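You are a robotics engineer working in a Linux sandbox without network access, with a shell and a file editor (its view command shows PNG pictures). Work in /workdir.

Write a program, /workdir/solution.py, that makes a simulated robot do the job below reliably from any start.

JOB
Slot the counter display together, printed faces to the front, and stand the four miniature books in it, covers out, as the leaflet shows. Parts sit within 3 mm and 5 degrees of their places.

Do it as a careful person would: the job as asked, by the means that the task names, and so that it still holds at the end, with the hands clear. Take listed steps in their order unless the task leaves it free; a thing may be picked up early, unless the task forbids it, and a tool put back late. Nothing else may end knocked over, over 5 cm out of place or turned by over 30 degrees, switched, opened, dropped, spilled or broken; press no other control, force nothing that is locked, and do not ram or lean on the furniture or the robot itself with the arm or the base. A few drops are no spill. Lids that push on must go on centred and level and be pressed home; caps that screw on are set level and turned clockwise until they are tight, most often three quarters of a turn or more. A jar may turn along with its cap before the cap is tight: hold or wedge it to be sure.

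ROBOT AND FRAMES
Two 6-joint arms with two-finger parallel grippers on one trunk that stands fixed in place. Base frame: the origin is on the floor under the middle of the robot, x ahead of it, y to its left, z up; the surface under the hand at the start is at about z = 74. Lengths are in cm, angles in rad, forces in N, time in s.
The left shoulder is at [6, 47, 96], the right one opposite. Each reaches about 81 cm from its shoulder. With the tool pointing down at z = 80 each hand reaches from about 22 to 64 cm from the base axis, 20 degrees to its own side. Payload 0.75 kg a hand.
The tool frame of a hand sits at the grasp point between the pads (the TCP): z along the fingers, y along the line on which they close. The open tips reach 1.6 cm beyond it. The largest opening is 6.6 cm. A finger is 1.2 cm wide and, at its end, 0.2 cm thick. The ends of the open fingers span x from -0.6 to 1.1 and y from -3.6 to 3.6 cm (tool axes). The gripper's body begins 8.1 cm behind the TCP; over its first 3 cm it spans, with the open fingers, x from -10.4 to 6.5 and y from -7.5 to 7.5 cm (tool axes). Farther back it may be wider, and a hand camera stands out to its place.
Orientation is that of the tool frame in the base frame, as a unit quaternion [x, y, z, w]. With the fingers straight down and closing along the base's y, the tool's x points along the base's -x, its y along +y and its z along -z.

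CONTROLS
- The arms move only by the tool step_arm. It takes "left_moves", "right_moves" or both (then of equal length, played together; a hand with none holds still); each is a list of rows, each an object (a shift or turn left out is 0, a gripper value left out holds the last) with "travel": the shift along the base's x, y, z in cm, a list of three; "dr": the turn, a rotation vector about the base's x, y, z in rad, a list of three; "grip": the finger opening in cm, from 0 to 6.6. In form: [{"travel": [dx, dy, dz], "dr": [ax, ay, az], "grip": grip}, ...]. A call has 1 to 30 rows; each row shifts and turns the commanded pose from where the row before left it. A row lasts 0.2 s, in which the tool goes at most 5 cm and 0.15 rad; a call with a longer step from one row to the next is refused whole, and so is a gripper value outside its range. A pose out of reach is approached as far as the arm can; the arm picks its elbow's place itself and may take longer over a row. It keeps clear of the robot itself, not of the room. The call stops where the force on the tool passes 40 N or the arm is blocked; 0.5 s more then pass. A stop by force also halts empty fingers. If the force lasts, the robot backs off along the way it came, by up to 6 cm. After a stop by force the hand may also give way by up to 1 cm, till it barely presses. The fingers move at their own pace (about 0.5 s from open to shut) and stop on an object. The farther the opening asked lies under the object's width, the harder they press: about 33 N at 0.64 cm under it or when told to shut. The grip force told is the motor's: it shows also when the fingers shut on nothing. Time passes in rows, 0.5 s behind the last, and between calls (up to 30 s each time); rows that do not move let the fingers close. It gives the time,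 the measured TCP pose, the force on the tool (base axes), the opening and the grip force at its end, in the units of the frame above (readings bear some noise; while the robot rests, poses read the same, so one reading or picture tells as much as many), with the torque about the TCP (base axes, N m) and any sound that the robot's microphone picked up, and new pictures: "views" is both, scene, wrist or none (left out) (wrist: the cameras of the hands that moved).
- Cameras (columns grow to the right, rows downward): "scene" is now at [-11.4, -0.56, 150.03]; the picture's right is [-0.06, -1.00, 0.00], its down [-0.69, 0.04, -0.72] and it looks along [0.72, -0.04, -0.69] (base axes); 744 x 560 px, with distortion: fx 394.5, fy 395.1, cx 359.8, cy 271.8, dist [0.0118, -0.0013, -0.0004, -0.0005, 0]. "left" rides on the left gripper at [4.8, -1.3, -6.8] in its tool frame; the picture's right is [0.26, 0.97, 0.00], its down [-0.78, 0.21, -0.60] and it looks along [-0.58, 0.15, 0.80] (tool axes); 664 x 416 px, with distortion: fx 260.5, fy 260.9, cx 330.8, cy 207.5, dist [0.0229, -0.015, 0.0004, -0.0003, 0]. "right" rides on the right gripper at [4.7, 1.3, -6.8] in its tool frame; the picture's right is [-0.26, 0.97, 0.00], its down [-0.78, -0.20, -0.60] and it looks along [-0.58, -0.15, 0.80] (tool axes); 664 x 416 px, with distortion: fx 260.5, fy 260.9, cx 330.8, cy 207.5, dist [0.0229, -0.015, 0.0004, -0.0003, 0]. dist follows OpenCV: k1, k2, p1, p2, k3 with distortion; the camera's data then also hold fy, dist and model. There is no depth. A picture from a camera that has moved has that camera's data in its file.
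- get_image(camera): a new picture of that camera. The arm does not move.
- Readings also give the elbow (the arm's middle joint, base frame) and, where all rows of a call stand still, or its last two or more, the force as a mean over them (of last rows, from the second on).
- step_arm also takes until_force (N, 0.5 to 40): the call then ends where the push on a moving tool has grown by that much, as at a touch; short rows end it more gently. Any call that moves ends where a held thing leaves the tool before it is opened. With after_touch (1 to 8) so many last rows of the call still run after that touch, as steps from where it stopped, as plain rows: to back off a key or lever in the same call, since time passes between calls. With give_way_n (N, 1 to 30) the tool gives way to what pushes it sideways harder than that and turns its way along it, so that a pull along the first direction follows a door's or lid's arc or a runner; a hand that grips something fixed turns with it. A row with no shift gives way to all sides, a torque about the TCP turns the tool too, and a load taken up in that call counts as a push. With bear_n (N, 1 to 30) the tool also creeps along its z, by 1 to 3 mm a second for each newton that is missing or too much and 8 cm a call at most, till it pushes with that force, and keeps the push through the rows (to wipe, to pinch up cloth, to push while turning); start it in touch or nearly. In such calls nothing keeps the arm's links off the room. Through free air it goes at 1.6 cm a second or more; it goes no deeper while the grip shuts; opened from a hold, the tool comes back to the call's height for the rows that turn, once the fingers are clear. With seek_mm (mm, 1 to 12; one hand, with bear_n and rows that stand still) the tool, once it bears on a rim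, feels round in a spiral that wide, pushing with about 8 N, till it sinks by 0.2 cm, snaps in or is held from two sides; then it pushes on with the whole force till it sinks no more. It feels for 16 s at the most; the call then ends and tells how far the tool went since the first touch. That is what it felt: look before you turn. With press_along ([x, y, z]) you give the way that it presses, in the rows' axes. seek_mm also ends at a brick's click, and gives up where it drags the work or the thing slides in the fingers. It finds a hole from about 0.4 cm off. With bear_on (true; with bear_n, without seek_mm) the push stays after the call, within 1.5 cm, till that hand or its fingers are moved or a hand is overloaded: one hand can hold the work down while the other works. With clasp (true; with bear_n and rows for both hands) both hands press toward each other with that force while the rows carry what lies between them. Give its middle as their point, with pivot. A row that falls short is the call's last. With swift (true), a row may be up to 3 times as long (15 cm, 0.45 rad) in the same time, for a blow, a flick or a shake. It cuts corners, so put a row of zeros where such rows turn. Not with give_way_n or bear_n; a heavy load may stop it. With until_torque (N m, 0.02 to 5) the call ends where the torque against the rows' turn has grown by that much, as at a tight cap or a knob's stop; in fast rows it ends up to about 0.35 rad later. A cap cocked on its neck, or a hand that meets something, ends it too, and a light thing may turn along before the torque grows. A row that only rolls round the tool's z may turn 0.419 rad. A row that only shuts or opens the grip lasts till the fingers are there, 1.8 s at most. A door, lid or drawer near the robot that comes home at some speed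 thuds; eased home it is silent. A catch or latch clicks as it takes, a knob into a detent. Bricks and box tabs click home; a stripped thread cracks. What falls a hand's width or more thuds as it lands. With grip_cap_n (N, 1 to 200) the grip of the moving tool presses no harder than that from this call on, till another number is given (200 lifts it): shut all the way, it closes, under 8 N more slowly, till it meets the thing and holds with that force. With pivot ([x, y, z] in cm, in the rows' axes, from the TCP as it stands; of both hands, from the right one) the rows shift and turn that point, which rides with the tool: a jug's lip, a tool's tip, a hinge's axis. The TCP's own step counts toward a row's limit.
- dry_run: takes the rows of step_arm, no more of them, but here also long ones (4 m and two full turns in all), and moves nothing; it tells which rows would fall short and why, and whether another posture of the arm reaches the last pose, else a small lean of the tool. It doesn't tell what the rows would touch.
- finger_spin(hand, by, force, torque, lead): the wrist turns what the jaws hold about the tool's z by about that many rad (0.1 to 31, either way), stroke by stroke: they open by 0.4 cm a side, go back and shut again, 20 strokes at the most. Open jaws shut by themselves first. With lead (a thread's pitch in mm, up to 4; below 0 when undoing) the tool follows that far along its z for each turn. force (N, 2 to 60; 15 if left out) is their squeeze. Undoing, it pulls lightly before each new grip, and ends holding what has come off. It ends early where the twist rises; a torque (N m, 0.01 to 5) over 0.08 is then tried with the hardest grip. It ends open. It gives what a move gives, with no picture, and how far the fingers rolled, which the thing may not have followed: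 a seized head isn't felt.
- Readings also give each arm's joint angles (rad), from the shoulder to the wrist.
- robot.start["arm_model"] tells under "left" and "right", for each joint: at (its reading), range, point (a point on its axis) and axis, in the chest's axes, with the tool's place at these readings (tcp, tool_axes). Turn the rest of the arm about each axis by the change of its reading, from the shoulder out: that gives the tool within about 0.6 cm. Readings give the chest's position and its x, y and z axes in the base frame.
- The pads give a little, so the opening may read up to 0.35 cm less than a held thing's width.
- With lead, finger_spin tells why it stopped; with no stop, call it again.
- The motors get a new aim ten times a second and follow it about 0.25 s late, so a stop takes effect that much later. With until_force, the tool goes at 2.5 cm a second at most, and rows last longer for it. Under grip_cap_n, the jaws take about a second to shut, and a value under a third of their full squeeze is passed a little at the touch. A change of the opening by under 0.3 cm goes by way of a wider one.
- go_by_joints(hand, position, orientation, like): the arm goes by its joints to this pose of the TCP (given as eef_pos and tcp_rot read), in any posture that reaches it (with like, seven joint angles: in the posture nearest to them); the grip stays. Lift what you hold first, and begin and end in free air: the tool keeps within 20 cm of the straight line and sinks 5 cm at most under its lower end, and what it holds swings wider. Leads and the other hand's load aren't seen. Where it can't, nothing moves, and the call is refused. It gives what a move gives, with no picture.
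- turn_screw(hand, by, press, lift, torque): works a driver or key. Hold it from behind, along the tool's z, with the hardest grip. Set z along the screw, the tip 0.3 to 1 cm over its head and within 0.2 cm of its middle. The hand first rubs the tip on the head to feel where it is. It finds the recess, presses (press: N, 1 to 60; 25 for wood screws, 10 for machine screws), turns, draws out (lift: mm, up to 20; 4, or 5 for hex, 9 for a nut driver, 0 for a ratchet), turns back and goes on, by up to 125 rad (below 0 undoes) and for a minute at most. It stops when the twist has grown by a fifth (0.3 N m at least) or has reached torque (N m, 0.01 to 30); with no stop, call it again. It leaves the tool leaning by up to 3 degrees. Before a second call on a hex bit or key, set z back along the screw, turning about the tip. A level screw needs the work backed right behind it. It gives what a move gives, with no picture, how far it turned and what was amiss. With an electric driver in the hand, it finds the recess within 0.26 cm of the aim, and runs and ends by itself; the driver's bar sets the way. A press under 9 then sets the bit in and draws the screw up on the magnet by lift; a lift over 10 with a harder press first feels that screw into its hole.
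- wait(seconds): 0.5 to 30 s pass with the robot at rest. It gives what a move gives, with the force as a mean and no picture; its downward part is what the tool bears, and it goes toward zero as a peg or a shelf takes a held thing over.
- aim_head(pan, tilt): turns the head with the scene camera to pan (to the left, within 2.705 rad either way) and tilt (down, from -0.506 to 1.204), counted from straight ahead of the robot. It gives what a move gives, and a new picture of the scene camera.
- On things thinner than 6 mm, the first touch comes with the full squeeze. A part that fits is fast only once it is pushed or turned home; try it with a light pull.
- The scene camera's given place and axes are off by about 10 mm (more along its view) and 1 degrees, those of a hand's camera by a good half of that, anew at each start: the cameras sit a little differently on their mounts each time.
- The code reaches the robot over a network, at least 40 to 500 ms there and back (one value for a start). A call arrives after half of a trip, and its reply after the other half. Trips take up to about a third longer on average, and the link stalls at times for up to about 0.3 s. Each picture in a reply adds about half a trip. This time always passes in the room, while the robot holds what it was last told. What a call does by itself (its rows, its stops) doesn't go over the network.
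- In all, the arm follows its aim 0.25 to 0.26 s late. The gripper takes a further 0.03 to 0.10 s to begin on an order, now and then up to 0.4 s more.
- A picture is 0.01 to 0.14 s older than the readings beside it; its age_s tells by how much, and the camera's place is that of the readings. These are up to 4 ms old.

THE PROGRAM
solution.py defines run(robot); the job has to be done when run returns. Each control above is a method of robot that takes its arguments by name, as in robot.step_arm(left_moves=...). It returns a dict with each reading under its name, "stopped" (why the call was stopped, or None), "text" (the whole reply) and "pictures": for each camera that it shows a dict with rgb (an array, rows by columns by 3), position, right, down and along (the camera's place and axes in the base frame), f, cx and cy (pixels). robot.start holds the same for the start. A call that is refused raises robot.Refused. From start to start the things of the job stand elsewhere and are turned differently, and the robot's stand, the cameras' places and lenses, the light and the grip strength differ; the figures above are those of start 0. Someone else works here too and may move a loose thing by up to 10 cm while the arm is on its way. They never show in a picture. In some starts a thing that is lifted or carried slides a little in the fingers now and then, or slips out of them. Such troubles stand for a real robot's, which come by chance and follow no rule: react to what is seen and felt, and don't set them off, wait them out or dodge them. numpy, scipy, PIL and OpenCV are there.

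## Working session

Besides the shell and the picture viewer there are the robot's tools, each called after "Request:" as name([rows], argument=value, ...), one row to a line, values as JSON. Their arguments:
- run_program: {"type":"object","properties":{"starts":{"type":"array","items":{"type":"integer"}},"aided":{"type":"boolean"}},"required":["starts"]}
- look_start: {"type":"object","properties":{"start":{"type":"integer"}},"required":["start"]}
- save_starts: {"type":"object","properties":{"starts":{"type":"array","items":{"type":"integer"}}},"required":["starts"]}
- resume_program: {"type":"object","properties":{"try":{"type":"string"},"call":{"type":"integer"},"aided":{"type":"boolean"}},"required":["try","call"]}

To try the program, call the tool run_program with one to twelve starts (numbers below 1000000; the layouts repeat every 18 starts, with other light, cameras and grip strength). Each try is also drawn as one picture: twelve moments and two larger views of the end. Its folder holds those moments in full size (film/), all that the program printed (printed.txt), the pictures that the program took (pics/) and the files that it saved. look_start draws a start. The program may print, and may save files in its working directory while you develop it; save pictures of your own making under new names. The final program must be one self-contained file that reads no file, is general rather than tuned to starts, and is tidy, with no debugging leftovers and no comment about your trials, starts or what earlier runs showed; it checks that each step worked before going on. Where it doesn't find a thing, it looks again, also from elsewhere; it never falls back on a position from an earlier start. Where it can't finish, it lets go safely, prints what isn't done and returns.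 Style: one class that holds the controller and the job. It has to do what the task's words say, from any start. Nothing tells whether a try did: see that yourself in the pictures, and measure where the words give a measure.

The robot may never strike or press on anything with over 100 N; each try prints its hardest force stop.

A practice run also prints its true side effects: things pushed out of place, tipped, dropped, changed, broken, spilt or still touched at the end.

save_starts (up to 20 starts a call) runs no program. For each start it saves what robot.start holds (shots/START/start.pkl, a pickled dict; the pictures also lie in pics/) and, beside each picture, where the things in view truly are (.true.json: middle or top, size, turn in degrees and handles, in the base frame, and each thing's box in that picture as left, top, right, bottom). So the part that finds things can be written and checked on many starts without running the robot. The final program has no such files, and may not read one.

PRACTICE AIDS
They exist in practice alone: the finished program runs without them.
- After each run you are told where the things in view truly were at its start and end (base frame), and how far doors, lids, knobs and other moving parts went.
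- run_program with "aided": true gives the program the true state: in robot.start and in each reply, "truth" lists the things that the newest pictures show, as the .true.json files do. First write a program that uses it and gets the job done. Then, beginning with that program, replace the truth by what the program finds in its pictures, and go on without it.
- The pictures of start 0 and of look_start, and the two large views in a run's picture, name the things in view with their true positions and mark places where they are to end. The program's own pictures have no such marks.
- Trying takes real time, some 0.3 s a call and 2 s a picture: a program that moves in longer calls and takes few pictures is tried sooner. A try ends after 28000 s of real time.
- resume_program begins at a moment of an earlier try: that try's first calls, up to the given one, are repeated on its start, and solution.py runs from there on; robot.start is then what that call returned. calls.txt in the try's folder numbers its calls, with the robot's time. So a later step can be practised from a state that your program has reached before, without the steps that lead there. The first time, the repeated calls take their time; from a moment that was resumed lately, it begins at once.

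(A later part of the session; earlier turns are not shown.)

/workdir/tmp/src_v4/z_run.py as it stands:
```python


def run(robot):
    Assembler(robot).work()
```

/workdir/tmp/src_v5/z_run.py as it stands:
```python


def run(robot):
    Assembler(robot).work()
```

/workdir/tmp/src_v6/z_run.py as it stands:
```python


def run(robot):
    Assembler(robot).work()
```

View /workdir/tmp/a.png

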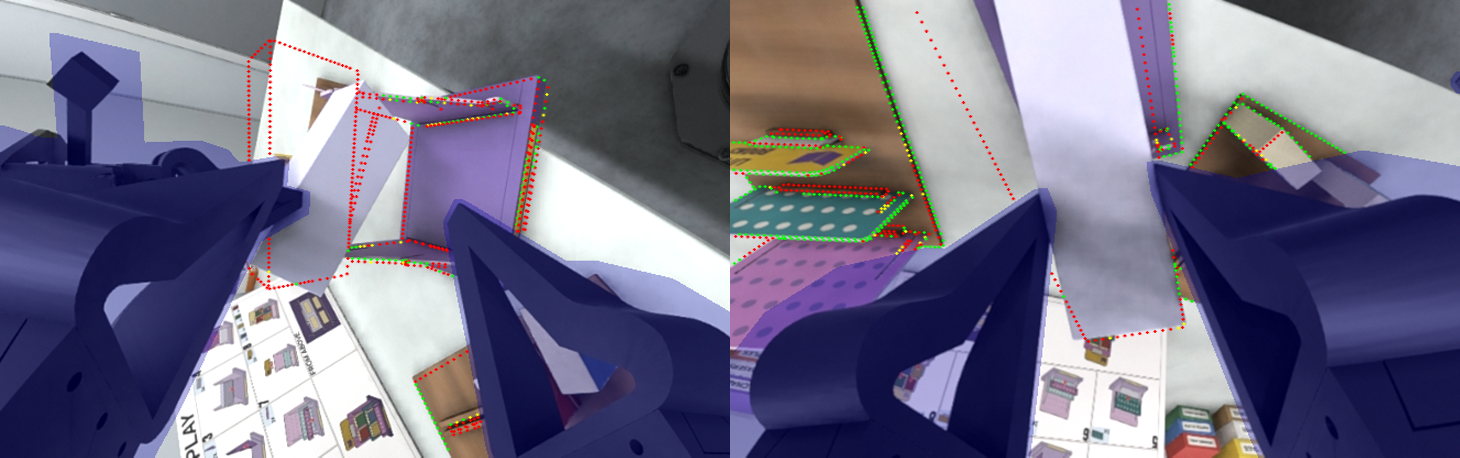

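```bash
cd /workdir; for r in 027_start83 027_start97 026_start76; do echo $r; W=150 ./lg2 $r | grep -E "(LINED|PUSHED.*) (left|right) side|THRUST l|wiggle" | sed -n '1,46p' | awk '/LINED/{c++} {print}' | cut -c1-160 | head -${H:-30}; done
```

```text
027_start83
[33 89s] THRUST l miss [. -.14 .05] rot [-.4 -.1 .2]
[43 113s] LINED left side ends [-.08 .01 1.87] [-.08 .02 1.88] lean -.2 mid [-.08 .04 1.88] true [.04 -.06 1.9] yaw 1 tilt 0 Fz 1.1
[44 118s] THRUST l miss [.13 0 .36] rot [-.3 -.3 -.1]
[45 122s] wiggle .25 [.07 0 .51] [.07 -.02 .56]
[47 122s] PUSHED to .80 left side ends [-.09 .02 .64] [-.1 -.19 .55] lean -.9 mid [-.03 .03 .59] true [.09 .03 .6] yaw 0 tilt 0 Fz .2
[48 125s] THRUST l miss [.06 .01 .08] rot [.3 -.1 -.8]
[50 125s] PUSHED to -.10 left side ends [. -.04 .08] [. -.16 .02] lean .1 mid [.04 -.11 .05] true [.12 -.11 .] yaw 0 tilt 1 Fz 3.5
[63 153s] THRUST l miss [.06 .01 -.01] rot [.1 -.2 .1]
[74 176s] LINED right side ends [0 .06 1.82] [0 .06 1.82] lean .4 mid [0 .01 1.82] true [-.04 .06 1.8] yaw 0 tilt 0 Fz 1.0
[75 182s] THRUST l miss [.15 0 .09] rot [.4 -.2 .1]
[77 182s] PUSHED to .80 right side ends [-.1 -.01 1.25] [-.1 .05 1.] lean .3 mid [.06 -.03 1.12] true [.18 .04 1.1] yaw 0 tilt 2 Fz 2.7
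[82 191s] LINED right side ends [-.01 .06 1.7] [-.01 .05 1.66] lean -.1 mid [.01 .07 1.68] true [.1 .09 1.6] yaw 0 tilt 0 Fz .6
[83 197s] THRUST l miss [.44 .02 .51] rot [-.2 -.7 -.1]
[85 197s] PUSHED to .80 right side ends [.13 -.06 1.53] [.13 .02 1.34] lean .1 mid [.25 -.03 1.43] true [.24 .13 1.4] yaw 0 tilt 1 Fz 7.1
[89 205s] LINED right side ends [-.04 .09 1.65] [-.04 .02 1.59] lean -.2 mid [0 .08 1.62] true [.01 .14 1.5] yaw 0 tilt 1 Fz .6
[90 210s] THRUST l miss [.38 .01 .53] rot [.1 -.7 -.2]
[91 214s] wiggle .25 [.36 -.02 .74] [.36 -.06 .9]
[93 214s] PUSHED to .80 right side ends [-.03 -.1 1.11] [-.03 0 .79] lean .5 mid [.18 -.12 .95] true [.18 .04 .9] yaw 0 tilt 2 Fz 3.3
[99 227s] LINED right side ends [.17 .12 1.61] [.17 .13 1.77] lean -.3 mid [.07 .17 1.69] true [.06 .23 1.6] yaw 0 tilt 1 Fz .4
[100 233s] THRUST l miss [.45 .17 .64] rot [-.2 -.7 .]
[102 233s] PUSHED to .80 right side ends [.25 .23 1.45] [.25 .19 1.44] lean .0 mid [.25 .2 1.45] true [.29 .21 1.4] yaw 0 tilt 0 Fz 6.7
[117 263s] LINED right side ends [.02 .07 1.83] [.02 -.01 1.83] lean .2 mid [.02 0 1.83] true [.01 .14 1.8] yaw 0 tilt 0 Fz 1.1
[118 269s] THRUST l miss [.09 .04 .07] rot [. -.2 .2]
[120 269s] PUSHED to .80 right side ends [.01 -.07 .72] [.01 .01 .71] lean .2 mid [.02 -.06 .72] true [-.04 .06 .7] yaw 0 tilt 0 Fz .8
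[121 273s] THRUST l miss [-.04 -.06 .1] rot [0 .2 .2]
[123 273s] PUSHED to -.10 right side ends [.04 -.11 -.01] [.04 -.02 .08] lean -.2 mid [-.01 -.04 .04] true [.01 .14 .] yaw 0 tilt 0 Fz 1.3
[204 467s] wiggle .25 [-.62 -.07 8.37] [-.63 -.03 8.08]
[219 502s] wiggle .25 [-.31 -.12 .17] [-.31 -.05 -.02]
[220 505s] wiggle .35 [-.27 -.15 .02] [-.27 -.07 -.15]
[249 582s] wiggle .25 [.17 -.09 7.35] [.17 -.04 7.3]
027_start97
[40 101s] wiggle .2
[55 133s] THRUST l miss [-.03 .07 .18] rot [-.1 .2 -.3]
[66 153s] LINED left side ends [.1 .02 1.93] [.1 .06 1.94] lean .5 mid [.1 -.03 1.94] true [.18 .02 1.9] yaw 0 tilt 0 Fz 1.6
[67 158s] THRUST l miss [.27 .28 .65] rot [.3 -.9 .3]
[68 161s] wiggle .25 [.46 .26 1.29] [.46 .33 1.54]
[70 161s] PUSHED to .80 left side ends [.26 .12 1.45] [.26 .23 1.44] lean -.4 mid [.27 .24 1.44] true [.25 .33 1.4] yaw 0 tilt 1 Fz 7.4
[76 172s] LINED left side ends [.02 .06 1.81] [.02 .01 1.83] lean .5 mid [.01 -.03 1.82] true [.05 -.02 1.7] yaw -1 tilt 1 Fz .9
[77 177s] THRUST l miss [.27 .4 .57] rot [.2 -.6 .6]
[79 177s] PUSHED to .80 left side ends [.13 .26 1.45] [.13 .25 1.43] lean -.0 mid [.14 .26 1.44] true [.2 .24 1.4] yaw 0 tilt 0 Fz 8.0
[87 190s] LINED left side ends [-.15 .05 1.83] [-.15 .17 1.76] lean .2 mid [-.1 .08 1.79] true [-.04 .03 1.7] yaw 0 tilt 1 Fz 1.3
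[88 195s] THRUST l miss [.26 .55 .48] rot [.2 -.5 .2]
[90 195s] PUSHED to .80 left side ends [.21 .27 1.41] [.21 .26 1.45] lean -.7 mid [.19 .36 1.43] true [.25 .33 1.4] yaw -1 tilt 1 Fz 8.8
[105 221s] LINED left side ends [-.07 -.03 1.84] [-.07 -.01 1.81] lean .1 mid [-.05 -.03 1.82] true [-.05 -.19 1.8] yaw -1 tilt 1 Fz .3
[106 226s] THRUST l miss [.3 .09 .54] rot [.4 -.6 -.2]
[107 229s] wiggle .25 [.47 -.07 .86] [.46 -.04 1.04]
[109 229s] PUSHED to .80 left side ends [-.03 .05 1.22] [-.04 .03 .9] lean 1.7 mid [.17 -.18 1.05] true [.26 -.26 1.] yaw -1 tilt 2 Fz 3.9
[125 258s] LINED left side ends [.02 .03 1.92] [.02 -.01 1.91] lean .0 mid [.03 .01 1.92] true [.01 .12 1.8] yaw -1 tilt 1 Fz 1.1
[126 263s] THRUST l miss [.03 .07 -.09] rot [.1 .1 -.1]
[128 263s] PUSHED to .80 left side ends [.08 0 .77] [.08 .06 .74] lean .2 mid [.1 0 .76] true [.15 .15 .7] yaw 0 tilt 1 Fz 1.3
[129 266s] THRUST l miss [.07 -.03 .06] rot [-.2 0 .1]
[131 266s] PUSHED to -.10 left side ends [.03 0 .05] [.03 .02 -.] lean -.3 mid [.06 .04 .02] true [.06 .2 .] yaw 0 tilt 1 Fz 5.2
[144 292s] THRUST l miss [-.05 -.03 -.03] rot [0 -.1 -.1]
[156 315s] LINED right side ends [.11 -.02 1.87] [.11 .07 1.91] lean .0 mid [.09 .02 1.89] true [.05 .19 1.9] yaw 0 tilt 0 Fz 1.5
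[157 320s] THRUST l miss [.09 .04 -.02] rot [.1 -.1 .2]
[159 320s] PUSHED to .80 right side ends [-.04 .01 .97] [-.04 .02 .84] lean .1 mid [.04 0 .91] true [. .11 .9] yaw 0 tilt 1 Fz 1.0
[160 324s] THRUST l miss [.12 -.01 .18] rot [. -.2 -.]
[162 324s] PUSHED to -.10 right side ends [.03 -.04 -.02] [.03 -.01 -.03] lean .1 mid [.04 -.04 -.03] true [.09 .06 .] yaw 0 tilt 0 Fz 4.8
[347 713s] wiggle .25 [-.2 -.29 1.98] [-.2 -.24 1.75]
[348 716s] wiggle .35 [-.23 -.07 2.04] [-.24 -.04 1.78]
[361 741s] wiggle .25 [-.19 -.01 1.99] [-.2 -.01 1.73]
026_start76
[36 89s] THRUST l miss [.05 -.02 .15] rot [0 .3 -.1]
[46 106s] LINED left side ends [-.01 .12 1.77] [-.01 .03 1.78] lean .0 mid [-.02 .07 1.78] true [.16 .01 1.8] yaw 0 tilt 1 Fz .1
[47 111s] THRUST l miss [.26 -.31 .59] rot [-.2 -.7 -.1]
[48 115s] wiggle .25 [.49 -.31 1.2] [.49 -.35 1.48]
[50 115s] PUSHED to .80 left side ends [.27 -.3 1.39] [.27 -.3 1.42] lean -.3 mid [.25 -.27 1.4] true [.46 -.41 1.4] yaw 0 tilt 1 Fz 7.2
[55 123s] LINED left side ends [.02 -.05 1.82] [.02 -.12 1.88] lean -.4 mid [-.02 -.03 1.85] true [.17 -.14 1.8] yaw 0 tilt 1 Fz .8
[56 128s] THRUST l miss [.29 -.31 .58] rot [0 -.6 -.4]
[57 131s] wiggle .25 [.51 -.27 1.26] [.51 -.34 1.5]
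[59 131s] PUSHED to .80 left side ends [.11 -.29 1.51] [.11 -.35 1.32] lean .0 mid [.23 -.32 1.41] true [.39 -.48 1.4] yaw 0 tilt 2 Fz 7.8
[62 135s] LINED left side ends [.02 0 1.89] [.02 .02 1.88] lean -.1 mid [.03 .03 1.89] true [.24 -.2 1.9] yaw 1 tilt 2 Fz 1.7
[63 140s] THRUST l miss [.31 -.33 .66] rot [0 -.4 -.3]
[64 143s] wiggle .25 [.52 -.33 1.24] [.52 -.4 1.46]
[66 143s] PUSHED to .80 left side ends [-.01 -.34 1.53] [-.01 -.4 1.23] lean .1 mid [.18 -.39 1.37] true [.32 -.55 1.4] yaw 0 tilt 3 Fz 5.8
[74 155s] LINED left side ends [.06 .09 1.97] [.06 .12 1.93] lean .0 mid [.08 .1 1.95] true [.24 -.06 1.9] yaw 1 tilt 3 Fz -.2
[75 160s] THRUST l miss [.38 -.17 .5] rot [.1 -.6 -.3]
[76 164s] wiggle .25 [.58 -.24 1.07] [.57 -.38 1.32]
[78 164s] PUSHED to .80 left side ends [.66 -.14 1.16] [.66 -.24 1.42] lean .9 mid [.49 -.3 1.29] true [.6 -.4 1.2] yaw 0 tilt 3 Fz 7.5
[83 172s] LINED left side ends [-.07 -.04 1.64] [-.07 -.07 1.75] lean -.7 mid [-.14 .05 1.69] true [.03 -.14 1.7] yaw 1 tilt 2 Fz 1.0
[84 177s] THRUST l miss [.11 -.28 .47] rot [.3 -.4 -.4]
[85 180s] wiggle .25 [.08 -.21 .41] [.08 -.27 .47]
[87 180s] PUSHED to .80 left side ends [-.09 -.03 .68] [-.09 -.37 .34] lean .2 mid [.13 -.23 .51] true [.25 -.35 .5] yaw 0 tilt 3 Fz 1.9
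[88 183s] THRUST l miss [.15 -.17 .28] rot [.9 -.2 -1.1]
[89 187s] wiggle .25 [.3 -.15 -.04] [.3 -.36 .13]
[91 187s] PUSHED to -.10 left side ends [-.09 0 .15] [-.1 -.38 -.06] lean .2 mid [.04 -.21 .04] true [.17 -.28 .1] yaw 0 tilt 3 Fz 3.4
[105 212s] THRUST l miss [-.1 -.24 -.03] rot [-.1 -.2 -.]
[119 237s] LINED right side ends [-.05 -.06 1.78] [-.05 -.03 1.68] lean -.3 mid [.01 -.01 1.73] true [-.02 0 1.7] yaw 0 tilt 0 Fz 1.0
[120 242s] THRUST l miss [.1 -.18 .33] rot [.2 -.4 -.4]
[121 245s] wiggle .25 [-.09 .02 .31] [-.09 -.05 .3]
[123 245s] PUSHED to .80 right side ends [-.08 -.05 .62] [-.08 -.03 .46] lean -.3 mid [.03 -.01 .54] true [-.02 0 .5] yaw 0 tilt 1 Fz 1.0
[124 248s] THRUST l miss [.06 -.13 .19] rot [-.1 -.4 -.6]
```

```bash
cd /workdir; ls; wc -l src/*; cat build.py; cat ed.py
```

```text
an1.py
an2.py
an3.py
build.py
d1.py
d2.py
d3.py
d4.py
d5.py
d6.py
dev.py
e1.py
e2.py
e3.py
e4.py
e5.py
ed.py
explib.py
fingcal.py
fn.sh
geo.py
harness.py
kin.py
lg
lg2
m1.py
m2.py
m3.py
mk.sh
mock.py
p1.py
p2.py
p3.py
p4.py
p5.py
pics
rf.py
rf2.py
rp.py
runs
sheet.py
shots
slips.py
sm
solution.py
src
start0
t1.py
t10.py
t11.py
t12.py
t13.py
t14.py
t15.py
t16.py
t17.py
t18.py
t19.py
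t2.py
t20.py
t21.py
t22.py
t23.py
t24.py
t25.py
t26.py
t27.py
t28.py
t29.py
t3.py
t30.py
t31.py
t32.py
t33.py
t34.py
t35.py
t36.py
t37.py
t38.py
t39.py
t4.py
t40.py
t41.py
t42.py
t43.py
t44.py
t45.py
t46.py
t5.py
t6.py
t7.py
t8.py
t9.py
tmp
   257 src/a_geom.py
   216 src/b_vision.py
   148 src/c_fit.py
   129 src/d_arm.py
    96 src/e_search.py
   139 src/f_plan.py
   446 src/g_core.py
    89 src/h_stock.py
   208 src/i_take.py
   213 src/j_fit.py
    56 src/k_books.py
    62 src/l_job.py
     4 src/z_run.py
  2063 total
#!/usr/bin/env python3
"""build.py [dev script]: solution.py from src, with the dev harness if a script is named"""
import glob,sys
s=''.join(open(f).read() for f in sorted(glob.glob('/workdir/src/[a-y]_*.py')))
if len(sys.argv)>1: s+='\n\n'+open('/workdir/harness.py').read()+'\n\n'+open(sys.argv[1]).read()
else: s+=open('/workdir/src/z_run.py').read()
compile(s,'solution.py','exec')
open('/workdir/solution.py','w').write(s)
def sub(f,a,b):
    f=f if '.' in f else __import__('glob').glob('/workdir/src/%s_*'%f)[0]
    s=open(f).read(); assert s.count(a)==1,(f,s.count(a),a); open(f,'w').write(s.replace(a,b))
def between(f,a,b,new):
    f=f if '.' in f else __import__('glob').glob('/workdir/src/%s_*'%f)[0]
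    s=open(f).read(); i=s.index(a); j=s.index(b,i) if b else len(s); open(f,'w').write(s[:i]+new+s[j:])
```

```bash
cd /workdir; cat src/a_geom.py src/b_vision.py
```

```text
"""Slots the counter display together and stands the four books in it.

Lengths are in cm.  A pose is a 4 x 4 matrix.  A part's own axes have x to the
right, y to the back and z up, with the origin under the middle of its foot.
"""
from collections import Counter
from contextlib import suppress
from itertools import product
from types import SimpleNamespace as Record

import cv2
import numpy as np
from scipy.sparse.csgraph import dijkstra
from scipy.spatial.transform import Rotation

TABLE_Z = 74.0
BOARD = 0.8
SPACING = 0.15
DEG = np.pi / 180
HANDS = ("left", "right")
BOOKS = ("red", "green", "yellow", "blue")


# ---------------------------------------------------------------- poses

def shift(x=0.0, y=0.0, z=0.0):
    return twist([x, y, z, 0, 0, 0])


def turn(x=0.0, y=0.0, z=0.0):
    """The pose of a rotation vector that is given in degrees."""
    return twist([0, 0, 0, x * DEG, y * DEG, z * DEG])


def twist(six):
    pose = np.eye(4)
    pose[:3, :3] = cv2.Rodrigues(np.array(six[3:], float))[0]
    pose[:3, 3] = six[:3]
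    return pose


def rotvec(matrix):
    return Rotation.from_matrix(matrix[:3, :3]).as_rotvec()


def untwist(pose):
    return np.concatenate([pose[:3, 3], rotvec(pose)])


def inverse(pose):
    back = np.eye(4)
    back[:3, :3] = pose[:3, :3].T
    back[:3, 3] = -pose[:3, 3] @ pose[:3, :3]
    return back


def carry(pose, points):
    return np.asarray(points, float) @ pose[:3, :3].T + pose[:3, 3]


def yaw_of(pose):
    return np.arctan2(pose[1, 0], pose[0, 0]) / DEG


def wrap(degrees):
    return (degrees + 180) % 360 - 180


def spread(x, y, z, about_x, about_y, about_z):
    """Standard deviations of a pose, given in cm and degrees."""
    return np.array([x, y, z, about_x * DEG, about_y * DEG, about_z * DEG])


# ---------------------------------------------------------------- shapes

# Log brightness (facing up), redness and blueness, relative to the table.
PAINTS = {
    "table": (0.0, 0.0, 0.0), "room": (-0.6, 0.0, 0.0),
    "plinth": (-0.57, 0.16, 0.31), "bevel": (-0.75, 0.16, 0.31), "slot": (-1.3, 0.15, 0.3),
    "violet": (-0.2, 0.25, 0.25), "pink": (0.05, 0.37, 0.17), "teal": (-0.33, -0.54, 0.28),
    "gold": (-0.17, 0.22, -0.95), "wood": (-0.78, 0.25, -0.35), "rim": (0.05, 0.12, 0.08),
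    "step": (0.2, 0.04, 0.1), "clip": (0.05, 0.03, -0.02), "pages": (0.13, 0.07, -0.16),
    "plain": (0.25, 0.04, -0.03), "dot": (0.1, 0.05, -0.05), "spot": (-0.25, 0.15, 0.3),
    "red": (-0.82, 0.92, -0.65), "green": (-0.5, -0.38, -0.15),
    "yellow": (-0.25, 0.18, -1.1), "blue": (-0.55, -0.29, 0.55),
}
SHADE = 0.55
LIGHT = 0.35


def tone(paint, up):
    """The colour to expect of a face whose normal has this upward part."""
    return np.array(PAINTS[paint]) - [SHADE * (1 - max(up, -0.3)), 0, 0]


def prism(outline, front, back, paints):
    """An anticlockwise outline in x and z, drawn out from y = front to back.

    paints are those of the front and of the back, and a function that gives
    the paint of the wall between two points of the outline."""
    outline = [tuple(point) for point in outline]
    sides = list(zip(outline, outline[1:] + outline[:1]))
    faces, edges = [], []
    cuts = sorted({x for x, _ in outline})
    for a, b in zip(cuts, cuts[1:]):
        spans = [np.interp([a, b], *zip(*sorted(side))) for side in sides
                 if min(side)[0] <= a and max(side)[0] >= b]
        low, high = sorted(spans, key=sum)
        strip = [(a, low[0]), (b, low[1]), (b, high[1]), (a, high[0])]
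        faces.append(([(x, front, z) for x, z in strip], paints[0]))
        faces.append(([(x, back, z) for x, z in strip[::-1]], paints[1]))
    for p, q in sides:
        wall = [(p[0], front, p[1]), (p[0], back, p[1]), (q[0], back, q[1]), (q[0], front, q[1])]
        faces.append((wall, paints[2](p, q)))
        edges += [(wall[0], wall[3]), (wall[1], wall[2]), (wall[0], wall[1])]
    return faces, edges


def block(xs, ys, zs, paint, front=None, left=None):
    outline = [(xs[0], zs[0]), (xs[1], zs[0]), (xs[1], zs[1]), (xs[0], zs[1])]
    walls = lambda p, q: left if left and p[0] == q[0] == xs[0] else paint
    return prism(outline, *ys, (front or paint, front or paint, walls))


def card(outline, paint, back=None):
    return prism(outline, -0.15, 0.15, (paint, back or paint, lambda p, q: "rim"))


def solid(pieces, boxes=None, dots=(), dot_paints=None, marks=None):
    """Faces for casting rays, points along the edges for fitting, boxes to keep clear of.

    marks are spots, their normal and two paints: they show the first paint,
    and the spots that lie opposite show the second."""
    quads = np.array([quad for faces, _ in pieces for quad, _ in faces], float)
    normals = np.cross(quads[:, 2] - quads[:, 0], quads[:, 3] - quads[:, 1])
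    areas = np.linalg.norm(normals, axis=1) / 2
    points, ways, order, line = [], [], [], []
    for number, (a, b) in enumerate(np.array([e for _, edges in pieces for e in edges], float)):
        length = np.linalg.norm(b - a)
        count = int(max(1, length // SPACING))
        points.append(a + np.outer((np.arange(count) + 0.5) / count, b - a))
        ways.append(np.tile((b - a) / length, (count, 1)))
        order.append(np.arange(count) - count // 2)
        line.append(np.full(count, number))
    printed = sum(map(len, points))
    angles = np.arange(16) * np.pi / 8
    for x, z in dots:
        points.append(np.c_[x + 0.55 * np.cos(angles), np.full(16, -0.151), z + 0.55 * np.sin(angles)])
        ways.append(np.c_[-np.sin(angles), np.zeros(16), np.cos(angles)])
        order.append(np.arange(16))
        line.append(np.full(16, len(line)))
    points, order = np.vstack(points), np.concatenate(order)
    printed = np.arange(len(points)) >= printed
    low, high = quads.min((0, 1)), quads.max((0, 1))
    return Record(
        quads=quads, normals=normals / (2 * areas[:, None]), areas=areas,
        paints=np.array([PAINTS[paint] for faces, _ in pieces for _, paint in faces]),
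        points=points, ways=np.vstack(ways), order=order, line=np.concatenate(line),
        printed=printed, dot_paints=dot_paints, marks=marks, low=low, high=high,
        boxes=np.array(boxes or [(low, high)], float), rim=points[(order % 8 == 0) & ~printed])


def cross_panel(height, slot, paint, rows, dot):
    outline = [(-9, 0)]
    for x in (-7.5, 7.5):
        outline += [(x - 0.33, 0), (x - 0.18, 0.15), (x - 0.18, slot),
                    (x + 0.18, slot), (x + 0.18, 0.15), (x + 0.33, 0)]
    outline += [(9, 0), (9, height - 0.4), (8.6, height), (-8.6, height), (-9, height - 0.4)]
    dots = [(x, height - 1.6 - 3 * row) for x in np.linspace(-6.5, 6.5, 7) for row in range(rows)]
    return solid([card(outline, paint, "plain")], dots=dots, dot_paints=(dot, paint))


def make_shapes():
    groove = [(-10, 0), (10, 0), (10, 2)]
    for x in (7.5, -7.5):
        groove += [(x + 0.33, 2), (x + 0.18, 1.85), (x + 0.18, 0.6),
                   (x - 0.18, 0.6), (x - 0.18, 1.85), (x - 0.33, 2)]
    groove.append((-10, 2))
    walls = lambda p, q: ("plinth" if {p[1], q[1]} <= {0, 2} else "bevel" if 2 in (p[1], q[1]) else "slot")
    side = [(-5.8, 0), (5.8, 0), (6, 0.2), (6, 15.2), (5.8, 15.4), (4.15, 15.4), (3.98, 15.23),
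            (3.98, 9.9), (3.62, 9.9), (3.62, 15.23), (3.45, 15.4), (-0.45, 9.35), (-0.62, 9.18),
            (-0.62, 5.95), (-0.98, 5.95), (-0.98, 9.18), (-1.15, 9.35), (-4.2, 5.0), (-4.37, 4.83),
            (-4.37, 3.2), (-4.73, 3.2), (-4.73, 4.83), (-4.9, 5.0), (-6, 5.0), (-6, 0.2)]
    sign = [(-7.5, 2), (7.5, 2), (7.5, 6.8), (7.15, 7.65), (6.3, 8), (-6.3, 8), (-7.15, 7.65), (-7.5, 6.8)]

    def rails(x, y, long, gap, top, across=True):
        spans = [(-gap / 2 - 0.4, -gap / 2), (gap / 2, gap / 2 + 0.4)]
        if across:
            return [block((x - long, x + long), (y + a, y + b), (BOARD, top), "wood") for a, b in spans]
        return [block((x + a, x + b), (y - long, y + long), (BOARD, top), "wood") for a, b in spans]

    shapes = {
        "plinth": solid([prism(groove, -6.06, 6.06, ("plinth", "plinth", walls)),
                         block((-10, 10), (-7.3, -6.06), (0, 2), "plinth"),
                         block((-10, 10), (6.06, 7.3), (0, 2), "plinth"),
                         block((-6, 6), (-7.32, -7.3), (0.45, 1.55), "gold")],
                        marks=(corners(np.linspace(-5, 5, 11), [-7.33], [0.85, 1.15]), (0, -1, 0), "gold", "plinth")),
        "step": solid([block((-7.2, 7.2), (-2, 2), (0, 6), "step")]),
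        "back": cross_panel(17, 8.5, "pink", 5, "spot"),
        "middle": cross_panel(8.8, 4.55, "teal", 3, "dot"),
        "lip": cross_panel(3.6, 1.8, "pink", 1, "dot"),
        "header": solid([card(sign, "gold", "plain"),
                         block((-3.5, 3.5), (-0.45, -0.18), (0, 2.8), "clip"),
                         (block((-3.5, 3.5), (0.18, 0.45), (0, 2.8), "clip")[0], [])]),
        "side holder": solid([block((-10, 10), (-13.5, 13.5), (0, BOARD), "wood")]
                             + rails(-3.5, 6, 5, 0.38, 2.2, False) + rails(3.5, 6, 5, 0.38, 2.2, False),
                             [((-10, -13.5, 0), (10, 13.5, BOARD)), ((-4.2, 1, 0), (4.2, 11, 2.2))]),
        "cross holder": solid([block((-10, 10), (-15, 15), (0, BOARD), "wood")]
                              + rails(0, -13, 6, 0.38, 2) + rails(0, 0.5, 2.5, 1.0, 2)
                              + rails(0, 6.8, 6, 0.38, 2) + rails(0, 12.2, 6, 0.38, 2),
                              [((-10, -15, 0), (10, 15, BOARD)), ((-6, -13.7, 0), (6, -12.3, 2)), ((-6, -0.5, 0), (6, 13, 2))]),
    }
    stairs = [((x, -0.15, 0), (6, 0.15, z)) for x, z in
              ((-6, 5), (-4.2, 6.4), (-3.2, 7.9), (-2.2, 9.4), (-0.45, 10.9), (0.5, 12.4), (1.5, 13.9), (2.5, 15.4))]
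    shapes["left side"] = shapes["right side"] = solid([card(side, "violet")], stairs)
    for book in BOOKS:
        spine = corners([-2.81], [-0.5, 0, 0.5], np.linspace(1, 7.2, 8))
        shapes[book] = solid([block((-2.8, 2.8), (-1.1, 1.1), (0, 8.2), "pages", book, book)],
                             marks=(spine, (-1, 0, 0), book, "pages"))
    return shapes


def finger_points(gap, sign):
    """The corners of a finger's blade and of its root, in the tool's axes."""
    blade = [(0.78, 0, 1.73), (-0.2, 0, 1.73), (0.78, 0.22, 1.73), (-0.2, 0.22, 1.73),
             (1.64, 0.43, -2.5), (1.64, 2.03, -2.5), (-1.73, 0.43, -2.5), (-1.73, 2.03, -2.5)]
    root = [(x, y, z) for x, z in ((1.7, -2.5), (2.75, -3.5), (2.95, -4.6), (2.7, -6.2), (2.0, -8.1),
                                   (-1.73, -2.5), (-2.64, -5), (-2.64, -8.1))
            for y in (0.43 - 0.1 * (z + 2.5), 2.2 - 0.25 * max(z + 2.5, -3))]
    return [(np.array(part) + [0, gap / 2, 0]) * [1, sign, 1] for part in (blade, root)]


def finger_shape(gap):
    """The three edges of each finger that its own camera sees in outline."""
    lines = [((0.78, 0, 1.735), (-0.197, 0, 1.735), 0.25, 0.75, 5),
             ((-0.197, 0, 1.735), (-2.638, 0.68, -5), 0.06, 0.8, 20),
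             ((0.781, 0.216, 1.735), (1.642, 2.035, -2.5), 0.06, 0.8, 20)]
    points, ways, inner = [], [], []
    for sign in (1, -1):
        for a, b, first, last, count in lines:
            along = np.linspace(first, last, count)[:, None]
            spots = (np.add(a, along * np.subtract(b, a)) + [0, gap / 2, 0]) * [1, sign, 1]
            points.append(spots)
            ways.append(np.tile(np.subtract(b, a) * [1, sign, 1], (count, 1)))
            inner.append(np.c_[np.full(count, 0.2), np.full(count, sign * (gap / 2 + 0.4)), spots[:, 2] - 0.6])
    line = np.concatenate([np.full(len(spots), number) for number, spots in enumerate(points)])
    return np.vstack(points), np.vstack(ways), np.vstack(inner), line


def corners(xs, ys, zs):
    return np.array([(x, y, z) for x in xs for y in ys for z in zs], float)


HAND_BOXES = np.array([[(-2.4, -7.5, -11.2), (2.4, 7.5, -8.1)],
                       [(-3, -3.5, -22), (3, 3.5, -11)],
                       [(-10.6, -2.3, -15.5), (-3, 2.3, -9.8)],
                       [(2.4, -2.5, -9.0), (6.5, 2.5, -6.5)]])


# ---------------------------------------------------------------- pictures

def colours_of(logs):
    """Brightness, redness and blueness, from the logarithms of red, green and blue."""
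    return cv2.transform(logs, np.array([[1 / 3, 1 / 3, 1 / 3], [1, -1, 0], [-0.5, -0.5, 1]], np.float32))


def develop(picture, white):
    """A picture with its lens data, and its colours in the terms of PAINTS.  Burnt-out highlights are taken for white."""
    rgb = picture["rgb"].astype(np.float32)
    logs = np.log(rgb / np.float32(white) + 0.02)
    logs = np.where(rgb >= 253, logs.max(2, keepdims=True), logs)
    return Record(rgb=rgb, colours=colours_of(logs), size=np.array(rgb.shape[1::-1]),
                  focal=np.array([picture["f"], picture.get("fy", picture["f"])]),
                  centre=np.array([picture["cx"], picture["cy"]]),
                  dist=np.array(picture.get("dist", np.zeros(5)), float), maps={})


def table_white(picture):
    """The red, green and blue of the table's top in a picture."""
    view = develop(picture, 255)
    pixels = project(view, carry(inverse(camera_pose(picture)), corners(range(34, 68), range(-55, 56), [TABLE_Z])))
    spots = lookup(cv2.blur(view.rgb, (5, 5)), pixels[within(view, pixels, 5), None])
    logs, sound = np.log(spots[:, 0] + 1), spots.max((1, 2)) < 251
    if sound.sum() < 100:
        raise RuntimeError("the table is not to be seen")
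    colours = colours_of(logs[:, None])[:, 0]
    grey = bright = sound & (colours[:, 0] >= np.percentile(colours[sound, 0], 55))
    for reach in (0.2, 0.1, 0.05):
        apart = np.hypot(*(colours[:, 1:] - np.median(colours[grey, 1:], 0)).T)
        grey = bright & (apart <= max(reach, np.percentile(apart[bright], 10)))
    return np.exp(np.percentile(colours[grey | ~sound, 0], 50) + np.median(logs[grey] - colours[grey, :1], 0))


def camera_pose(picture):
    pose = np.eye(4)
    axes = np.array([picture["right"], picture["down"], picture["along"]], float).T
    pose[:3, :3] = Rotation.from_matrix(axes).as_matrix()
    pose[:3, 3] = picture["position"]
    return pose


def project(view, points):
    """The pixels of points that are given in the camera's axes."""
    flat = points[..., :2] / np.maximum(points[..., 2:], 0.05)
    x, y = flat[..., 0], flat[..., 1]
    square = np.minimum(x * x + y * y, 3.0)
    k1, k2, p1, p2 = view.dist[:4]
    bent = flat * (1 + square * (k1 + k2 * square))[..., None]
    bent[..., 0] += 2 * p1 * np.clip(x * y, -2, 2) + p2 * (square + 2 * np.minimum(x * x, 3))
    bent[..., 1] += 2 * p2 * np.clip(x * y, -2, 2) + p1 * (square + 2 * np.minimum(y * y, 3))
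    return bent * view.focal + view.centre


def within(view, pixels, margin):
    return np.all((pixels > margin) & (pixels < view.size - 1 - margin), axis=-1)


def lookup(image, pixels):
    pixels = pixels.astype(np.float32)
    return cv2.remap(image, pixels[..., 0], pixels[..., 1], cv2.INTER_LINEAR, borderMode=cv2.BORDER_REPLICATE)


def hull_mask(view, hulls):
    """Where convex things, given by their corners in the camera's axes, show."""
    mask = np.zeros(view.size[::-1], np.uint8)
    steps = np.linspace(0, 1, 9)[:, None, None, None]
    for hull in hulls:
        if hull[:, 2].min() < 1:
            hull = (hull[:, None] * steps + hull[None] * (1 - steps)).reshape(-1, 3)
        hull = hull[hull[:, 2] > 0.4]
        if len(hull) > 2:
            outline = cv2.convexHull(np.round(project(view, hull)).astype(np.int32))
            cv2.fillConvexPoly(mask, outline, 1)
    return mask


def table_front(view, camera):
    """The x of the table's near edge, where the picture first becomes as light and grey as the table's top."""
    xs, ys = np.arange(18, 44, 0.25), np.arange(-45, 46, 1.5)
    pixels = project(view, carry(inverse(camera), corners(xs, ys, [TABLE_Z]))).reshape(len(xs), len(ys), 2)
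    colours = lookup(view.colours, pixels)
    top = np.mean((colours[..., 0] > -0.25) & (np.linalg.norm(colours[..., 1:], axis=2) < 0.08), axis=1)
    if top.max() < 0.25:
        raise RuntimeError("the table is not to be seen")
    return xs[np.argmax(top > 0.5 * top.max())]


def cast(bodies, camera, rays, front=0.0):
    """The depth and the expected colour of what rays (x, y, 1) meet first.

    bodies are pairs of a shape and its pose in the camera's axes.  The table begins at x = front."""
    up = camera[2, :3]
    slope = rays @ up
    depth = np.where(slope < -1e-3, (TABLE_Z - camera[2, 3]) / np.minimum(slope, -1e-3), 1e4)
    spot = camera[:2, 3] + depth[:, None] * (rays @ camera[:2, :3].T)
    on_table = (spot[:, 0] > front) & (spot[:, 0] < 90) & (np.abs(spot[:, 1]) < 70)
    colour = np.where(on_table[:, None], PAINTS["table"], PAINTS["room"])
    for shape, pose in bodies:
        quads, normals = carry(pose, shape.quads), shape.normals @ pose[:3, :3].T
        offsets = np.einsum("fi,fi->f", quads[:, 0], normals)
        facing = np.flatnonzero((offsets < 0) & (quads[..., 2].max(1) > 0))
        chosen = np.arange(len(rays))
        if len(facing) and quads[..., 2].min() > 0.1:
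            flat = (quads[..., :2] / quads[..., 2:]).reshape(-1, 2)
            chosen = np.flatnonzero(np.all((rays[:, :2] >= flat.min(0)) & (rays[:, :2] <= flat.max(0)), 1))
        if not len(facing) or not len(chosen):
            continue
        quads = quads[facing]
        walls = np.cross(np.roll(quads, -1, 1), quads).transpose(1, 2, 0)
        ray, face = np.nonzero((rays[chosen] @ walls).min(0) >= 0)
        ray, face = chosen[ray], facing[face]
        far = offsets[face] / np.minimum(np.einsum("ni,ni->n", rays[ray], normals[face]), -1e-9)
        order = np.argsort(-far)
        order = order[far[order] < depth[ray[order]]]
        ray, face = ray[order], face[order]
        depth[ray] = far[order]
        colour[ray] = shape.paints[face]
        colour[ray, 0] -= SHADE * (1 - np.maximum(normals[face] @ up, -0.3))
    return depth, colour


def image_normals(view, points, ways):
    """The normals of edges in the picture, and their pixels for each cm."""
    run = (ways[:, :2] - points[:, :2] / points[:, 2:] * ways[:, 2:]) / points[:, 2:] * view.focal[0]
    pace = np.linalg.norm(run, axis=1) + 1e-6
    return np.c_[run[:, 1], -run[:, 0]] / pace[:, None], pace


def visible_edges(view, camera, bodies, wanted, pitch):
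    """Points on the edges of the wanted bodies that the camera should see.

    They lie about pitch pixels apart and come with the colours that are to be
    expected before and behind the edge."""
    found = []
    for number, name in enumerate(wanted):
        shape, pose = bodies[name]
        points = carry(pose, shape.points)
        normal, pace = image_normals(view, points, shape.ways @ pose[:3, :3].T)
        stride = 2 ** np.clip(np.round(np.log2(pitch / (pace * SPACING))), 0, np.where(shape.printed, 2, 6))
        legible = points @ pose[:3, 1] / (points ** 2).sum(1) * view.focal[0] > 2.5 * view.aside
        keep = ((shape.order % stride == 0) & (legible | ~shape.printed) & (points[:, 2] > 2)
                & within(view, project(view, points), 3))
        found.append([column[keep] for column in (np.full(len(keep), name), shape.line + 1000 * number,
                                                  points, normal, shape.printed)])
    name, line, points, normal, printed = columns = [np.concatenate(column) for column in zip(*found)]
    if len(name):
        keep = lookup(view.hidden, project(view, points)[:, None])[:, 0] == 0
        keep &= cast(bodies.values(), camera, points / points[:, 2:])[0] > points[:, 2] - 0.03
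        name, line, points, normal, printed = (column[keep] for column in columns)
    rays, beside = points / points[:, 2:], np.c_[normal, np.zeros(len(name))] * view.aside / view.focal[0]
    before, behind = np.split(cast(bodies.values(), camera, np.vstack([rays - beside, rays + beside]), view.front)[1], 2)
    for owner in np.unique(name[printed]):
        dots = printed & (name == owner)
        behind[dots], before[dots] = (tone(paint, 0) for paint in bodies[owner][0].dot_paints)
    keep = np.linalg.norm((behind - before) * [LIGHT, 1, 1], axis=1) > 0.08
    return Record(name=name[keep], line=line[keep], points=points[keep], normal=normal[keep],
                  before=before[keep], behind=behind[keep])


def edge_scores(view, edges, pixels):
    """How well the picture shows each expected edge at pixels along its normal."""
    weights = np.array([LIGHT, 1, 1], np.float32)
    along_edge = edges.normal[:, None, ::-1] * [1.0, -1.0]
    line = sum(lookup(view.colours, pixels + step * along_edge) for step in (-1, 0, 1)) / 3 * weights
    line = cv2.blur(line, (3, 1))
    before, behind = line[:, :-8], line[:, 8:]
    want_before, want_behind = ((side * weights).astype(np.float32)[:, None] for side in (edges.before, edges.behind))
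    want, rise = want_behind - want_before, behind - before
    size = np.linalg.norm(want, axis=2)
    along = np.maximum((rise * want).sum(2) / size, 0)
    agree = along / (np.linalg.norm(rise, axis=2) + 0.01)
    off = np.array([before - want_before, behind - want_behind])
    off[..., 0] -= np.clip(off[..., 0].mean(0), -1.3 * LIGHT, 0)
    misfit = (off ** 2).sum((0, 3)) / (0.1 + 0.25 * size) ** 2
    score = np.tanh(along / (0.05 + 0.3 * size)) * agree ** 2 / (1 + (misfit / 3) ** 2)
    return score * (lookup(view.hidden, pixels[:, 4:-4]) == 0)


def finger_edges(view, tool, hand):
    """Points on the outline of the camera's own fingers, with outward normals."""
    points, ways, inner, line = finger_shape(view.gap)
    points = carry(tool, points)
    normal, _ = image_normals(view, points, ways @ tool[:3, :3].T)
    outward = project(view, points) - project(view, carry(tool, inner))
    normal *= np.sign((outward * normal).sum(1))[:, None]
    return Record(name=np.full(len(points), hand), line=line, points=points, normal=normal)


def finger_scores(view, edges, pixels):
    """How well a black finger ends at pixels along each normal."""
    line = cv2.blur(lookup(view.colours, pixels), (3, 1))
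    before, behind = line[:, :-8], line[:, 8:]
    black = (before[..., 0] < -0.9) & (np.linalg.norm(before[..., 1:], axis=2) < 0.3)
    return black * np.tanh(np.maximum(behind[..., 0] - np.maximum(before[..., 0], -1.7), 0) / 0.6)


def edge_peaks(view, pixels, steps, score):
    """The places where the colour changes most steeply, with their scores."""
    raw = cv2.blur(lookup(view.rgb, pixels), (3, 1))
    steep = np.linalg.norm(raw[:, 5:-3] - raw[:, 3:-5], axis=2)
    left, middle, right = steep[:, :-2], steep[:, 1:-1], steep[:, 2:]
    fine = 0.5 * (left - right) / np.minimum(left - 2 * middle + right, -1e-3)
    places = steps[1:-1] + (steps[1] - steps[0]) * np.clip(fine, -0.5, 0.5)
    worth = score[:, 1:-1] * (middle > left) * (middle >= right) * middle / (middle + 2)
    best = np.argsort(-worth, axis=1)[:, :4]
    return np.take_along_axis(places, best, 1), np.take_along_axis(worth, best, 1)


def edge_pull(view, camera, points, normal):
    """Pixels along the normal for each cm that points move along the base's axes."""
    sideways = normal * view.focal / points[:, 2:]
    inward = -(sideways * points[:, :2]).sum(1) / points[:, 2]
    return np.c_[sideways, inward] @ camera[:3, :3].T
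```

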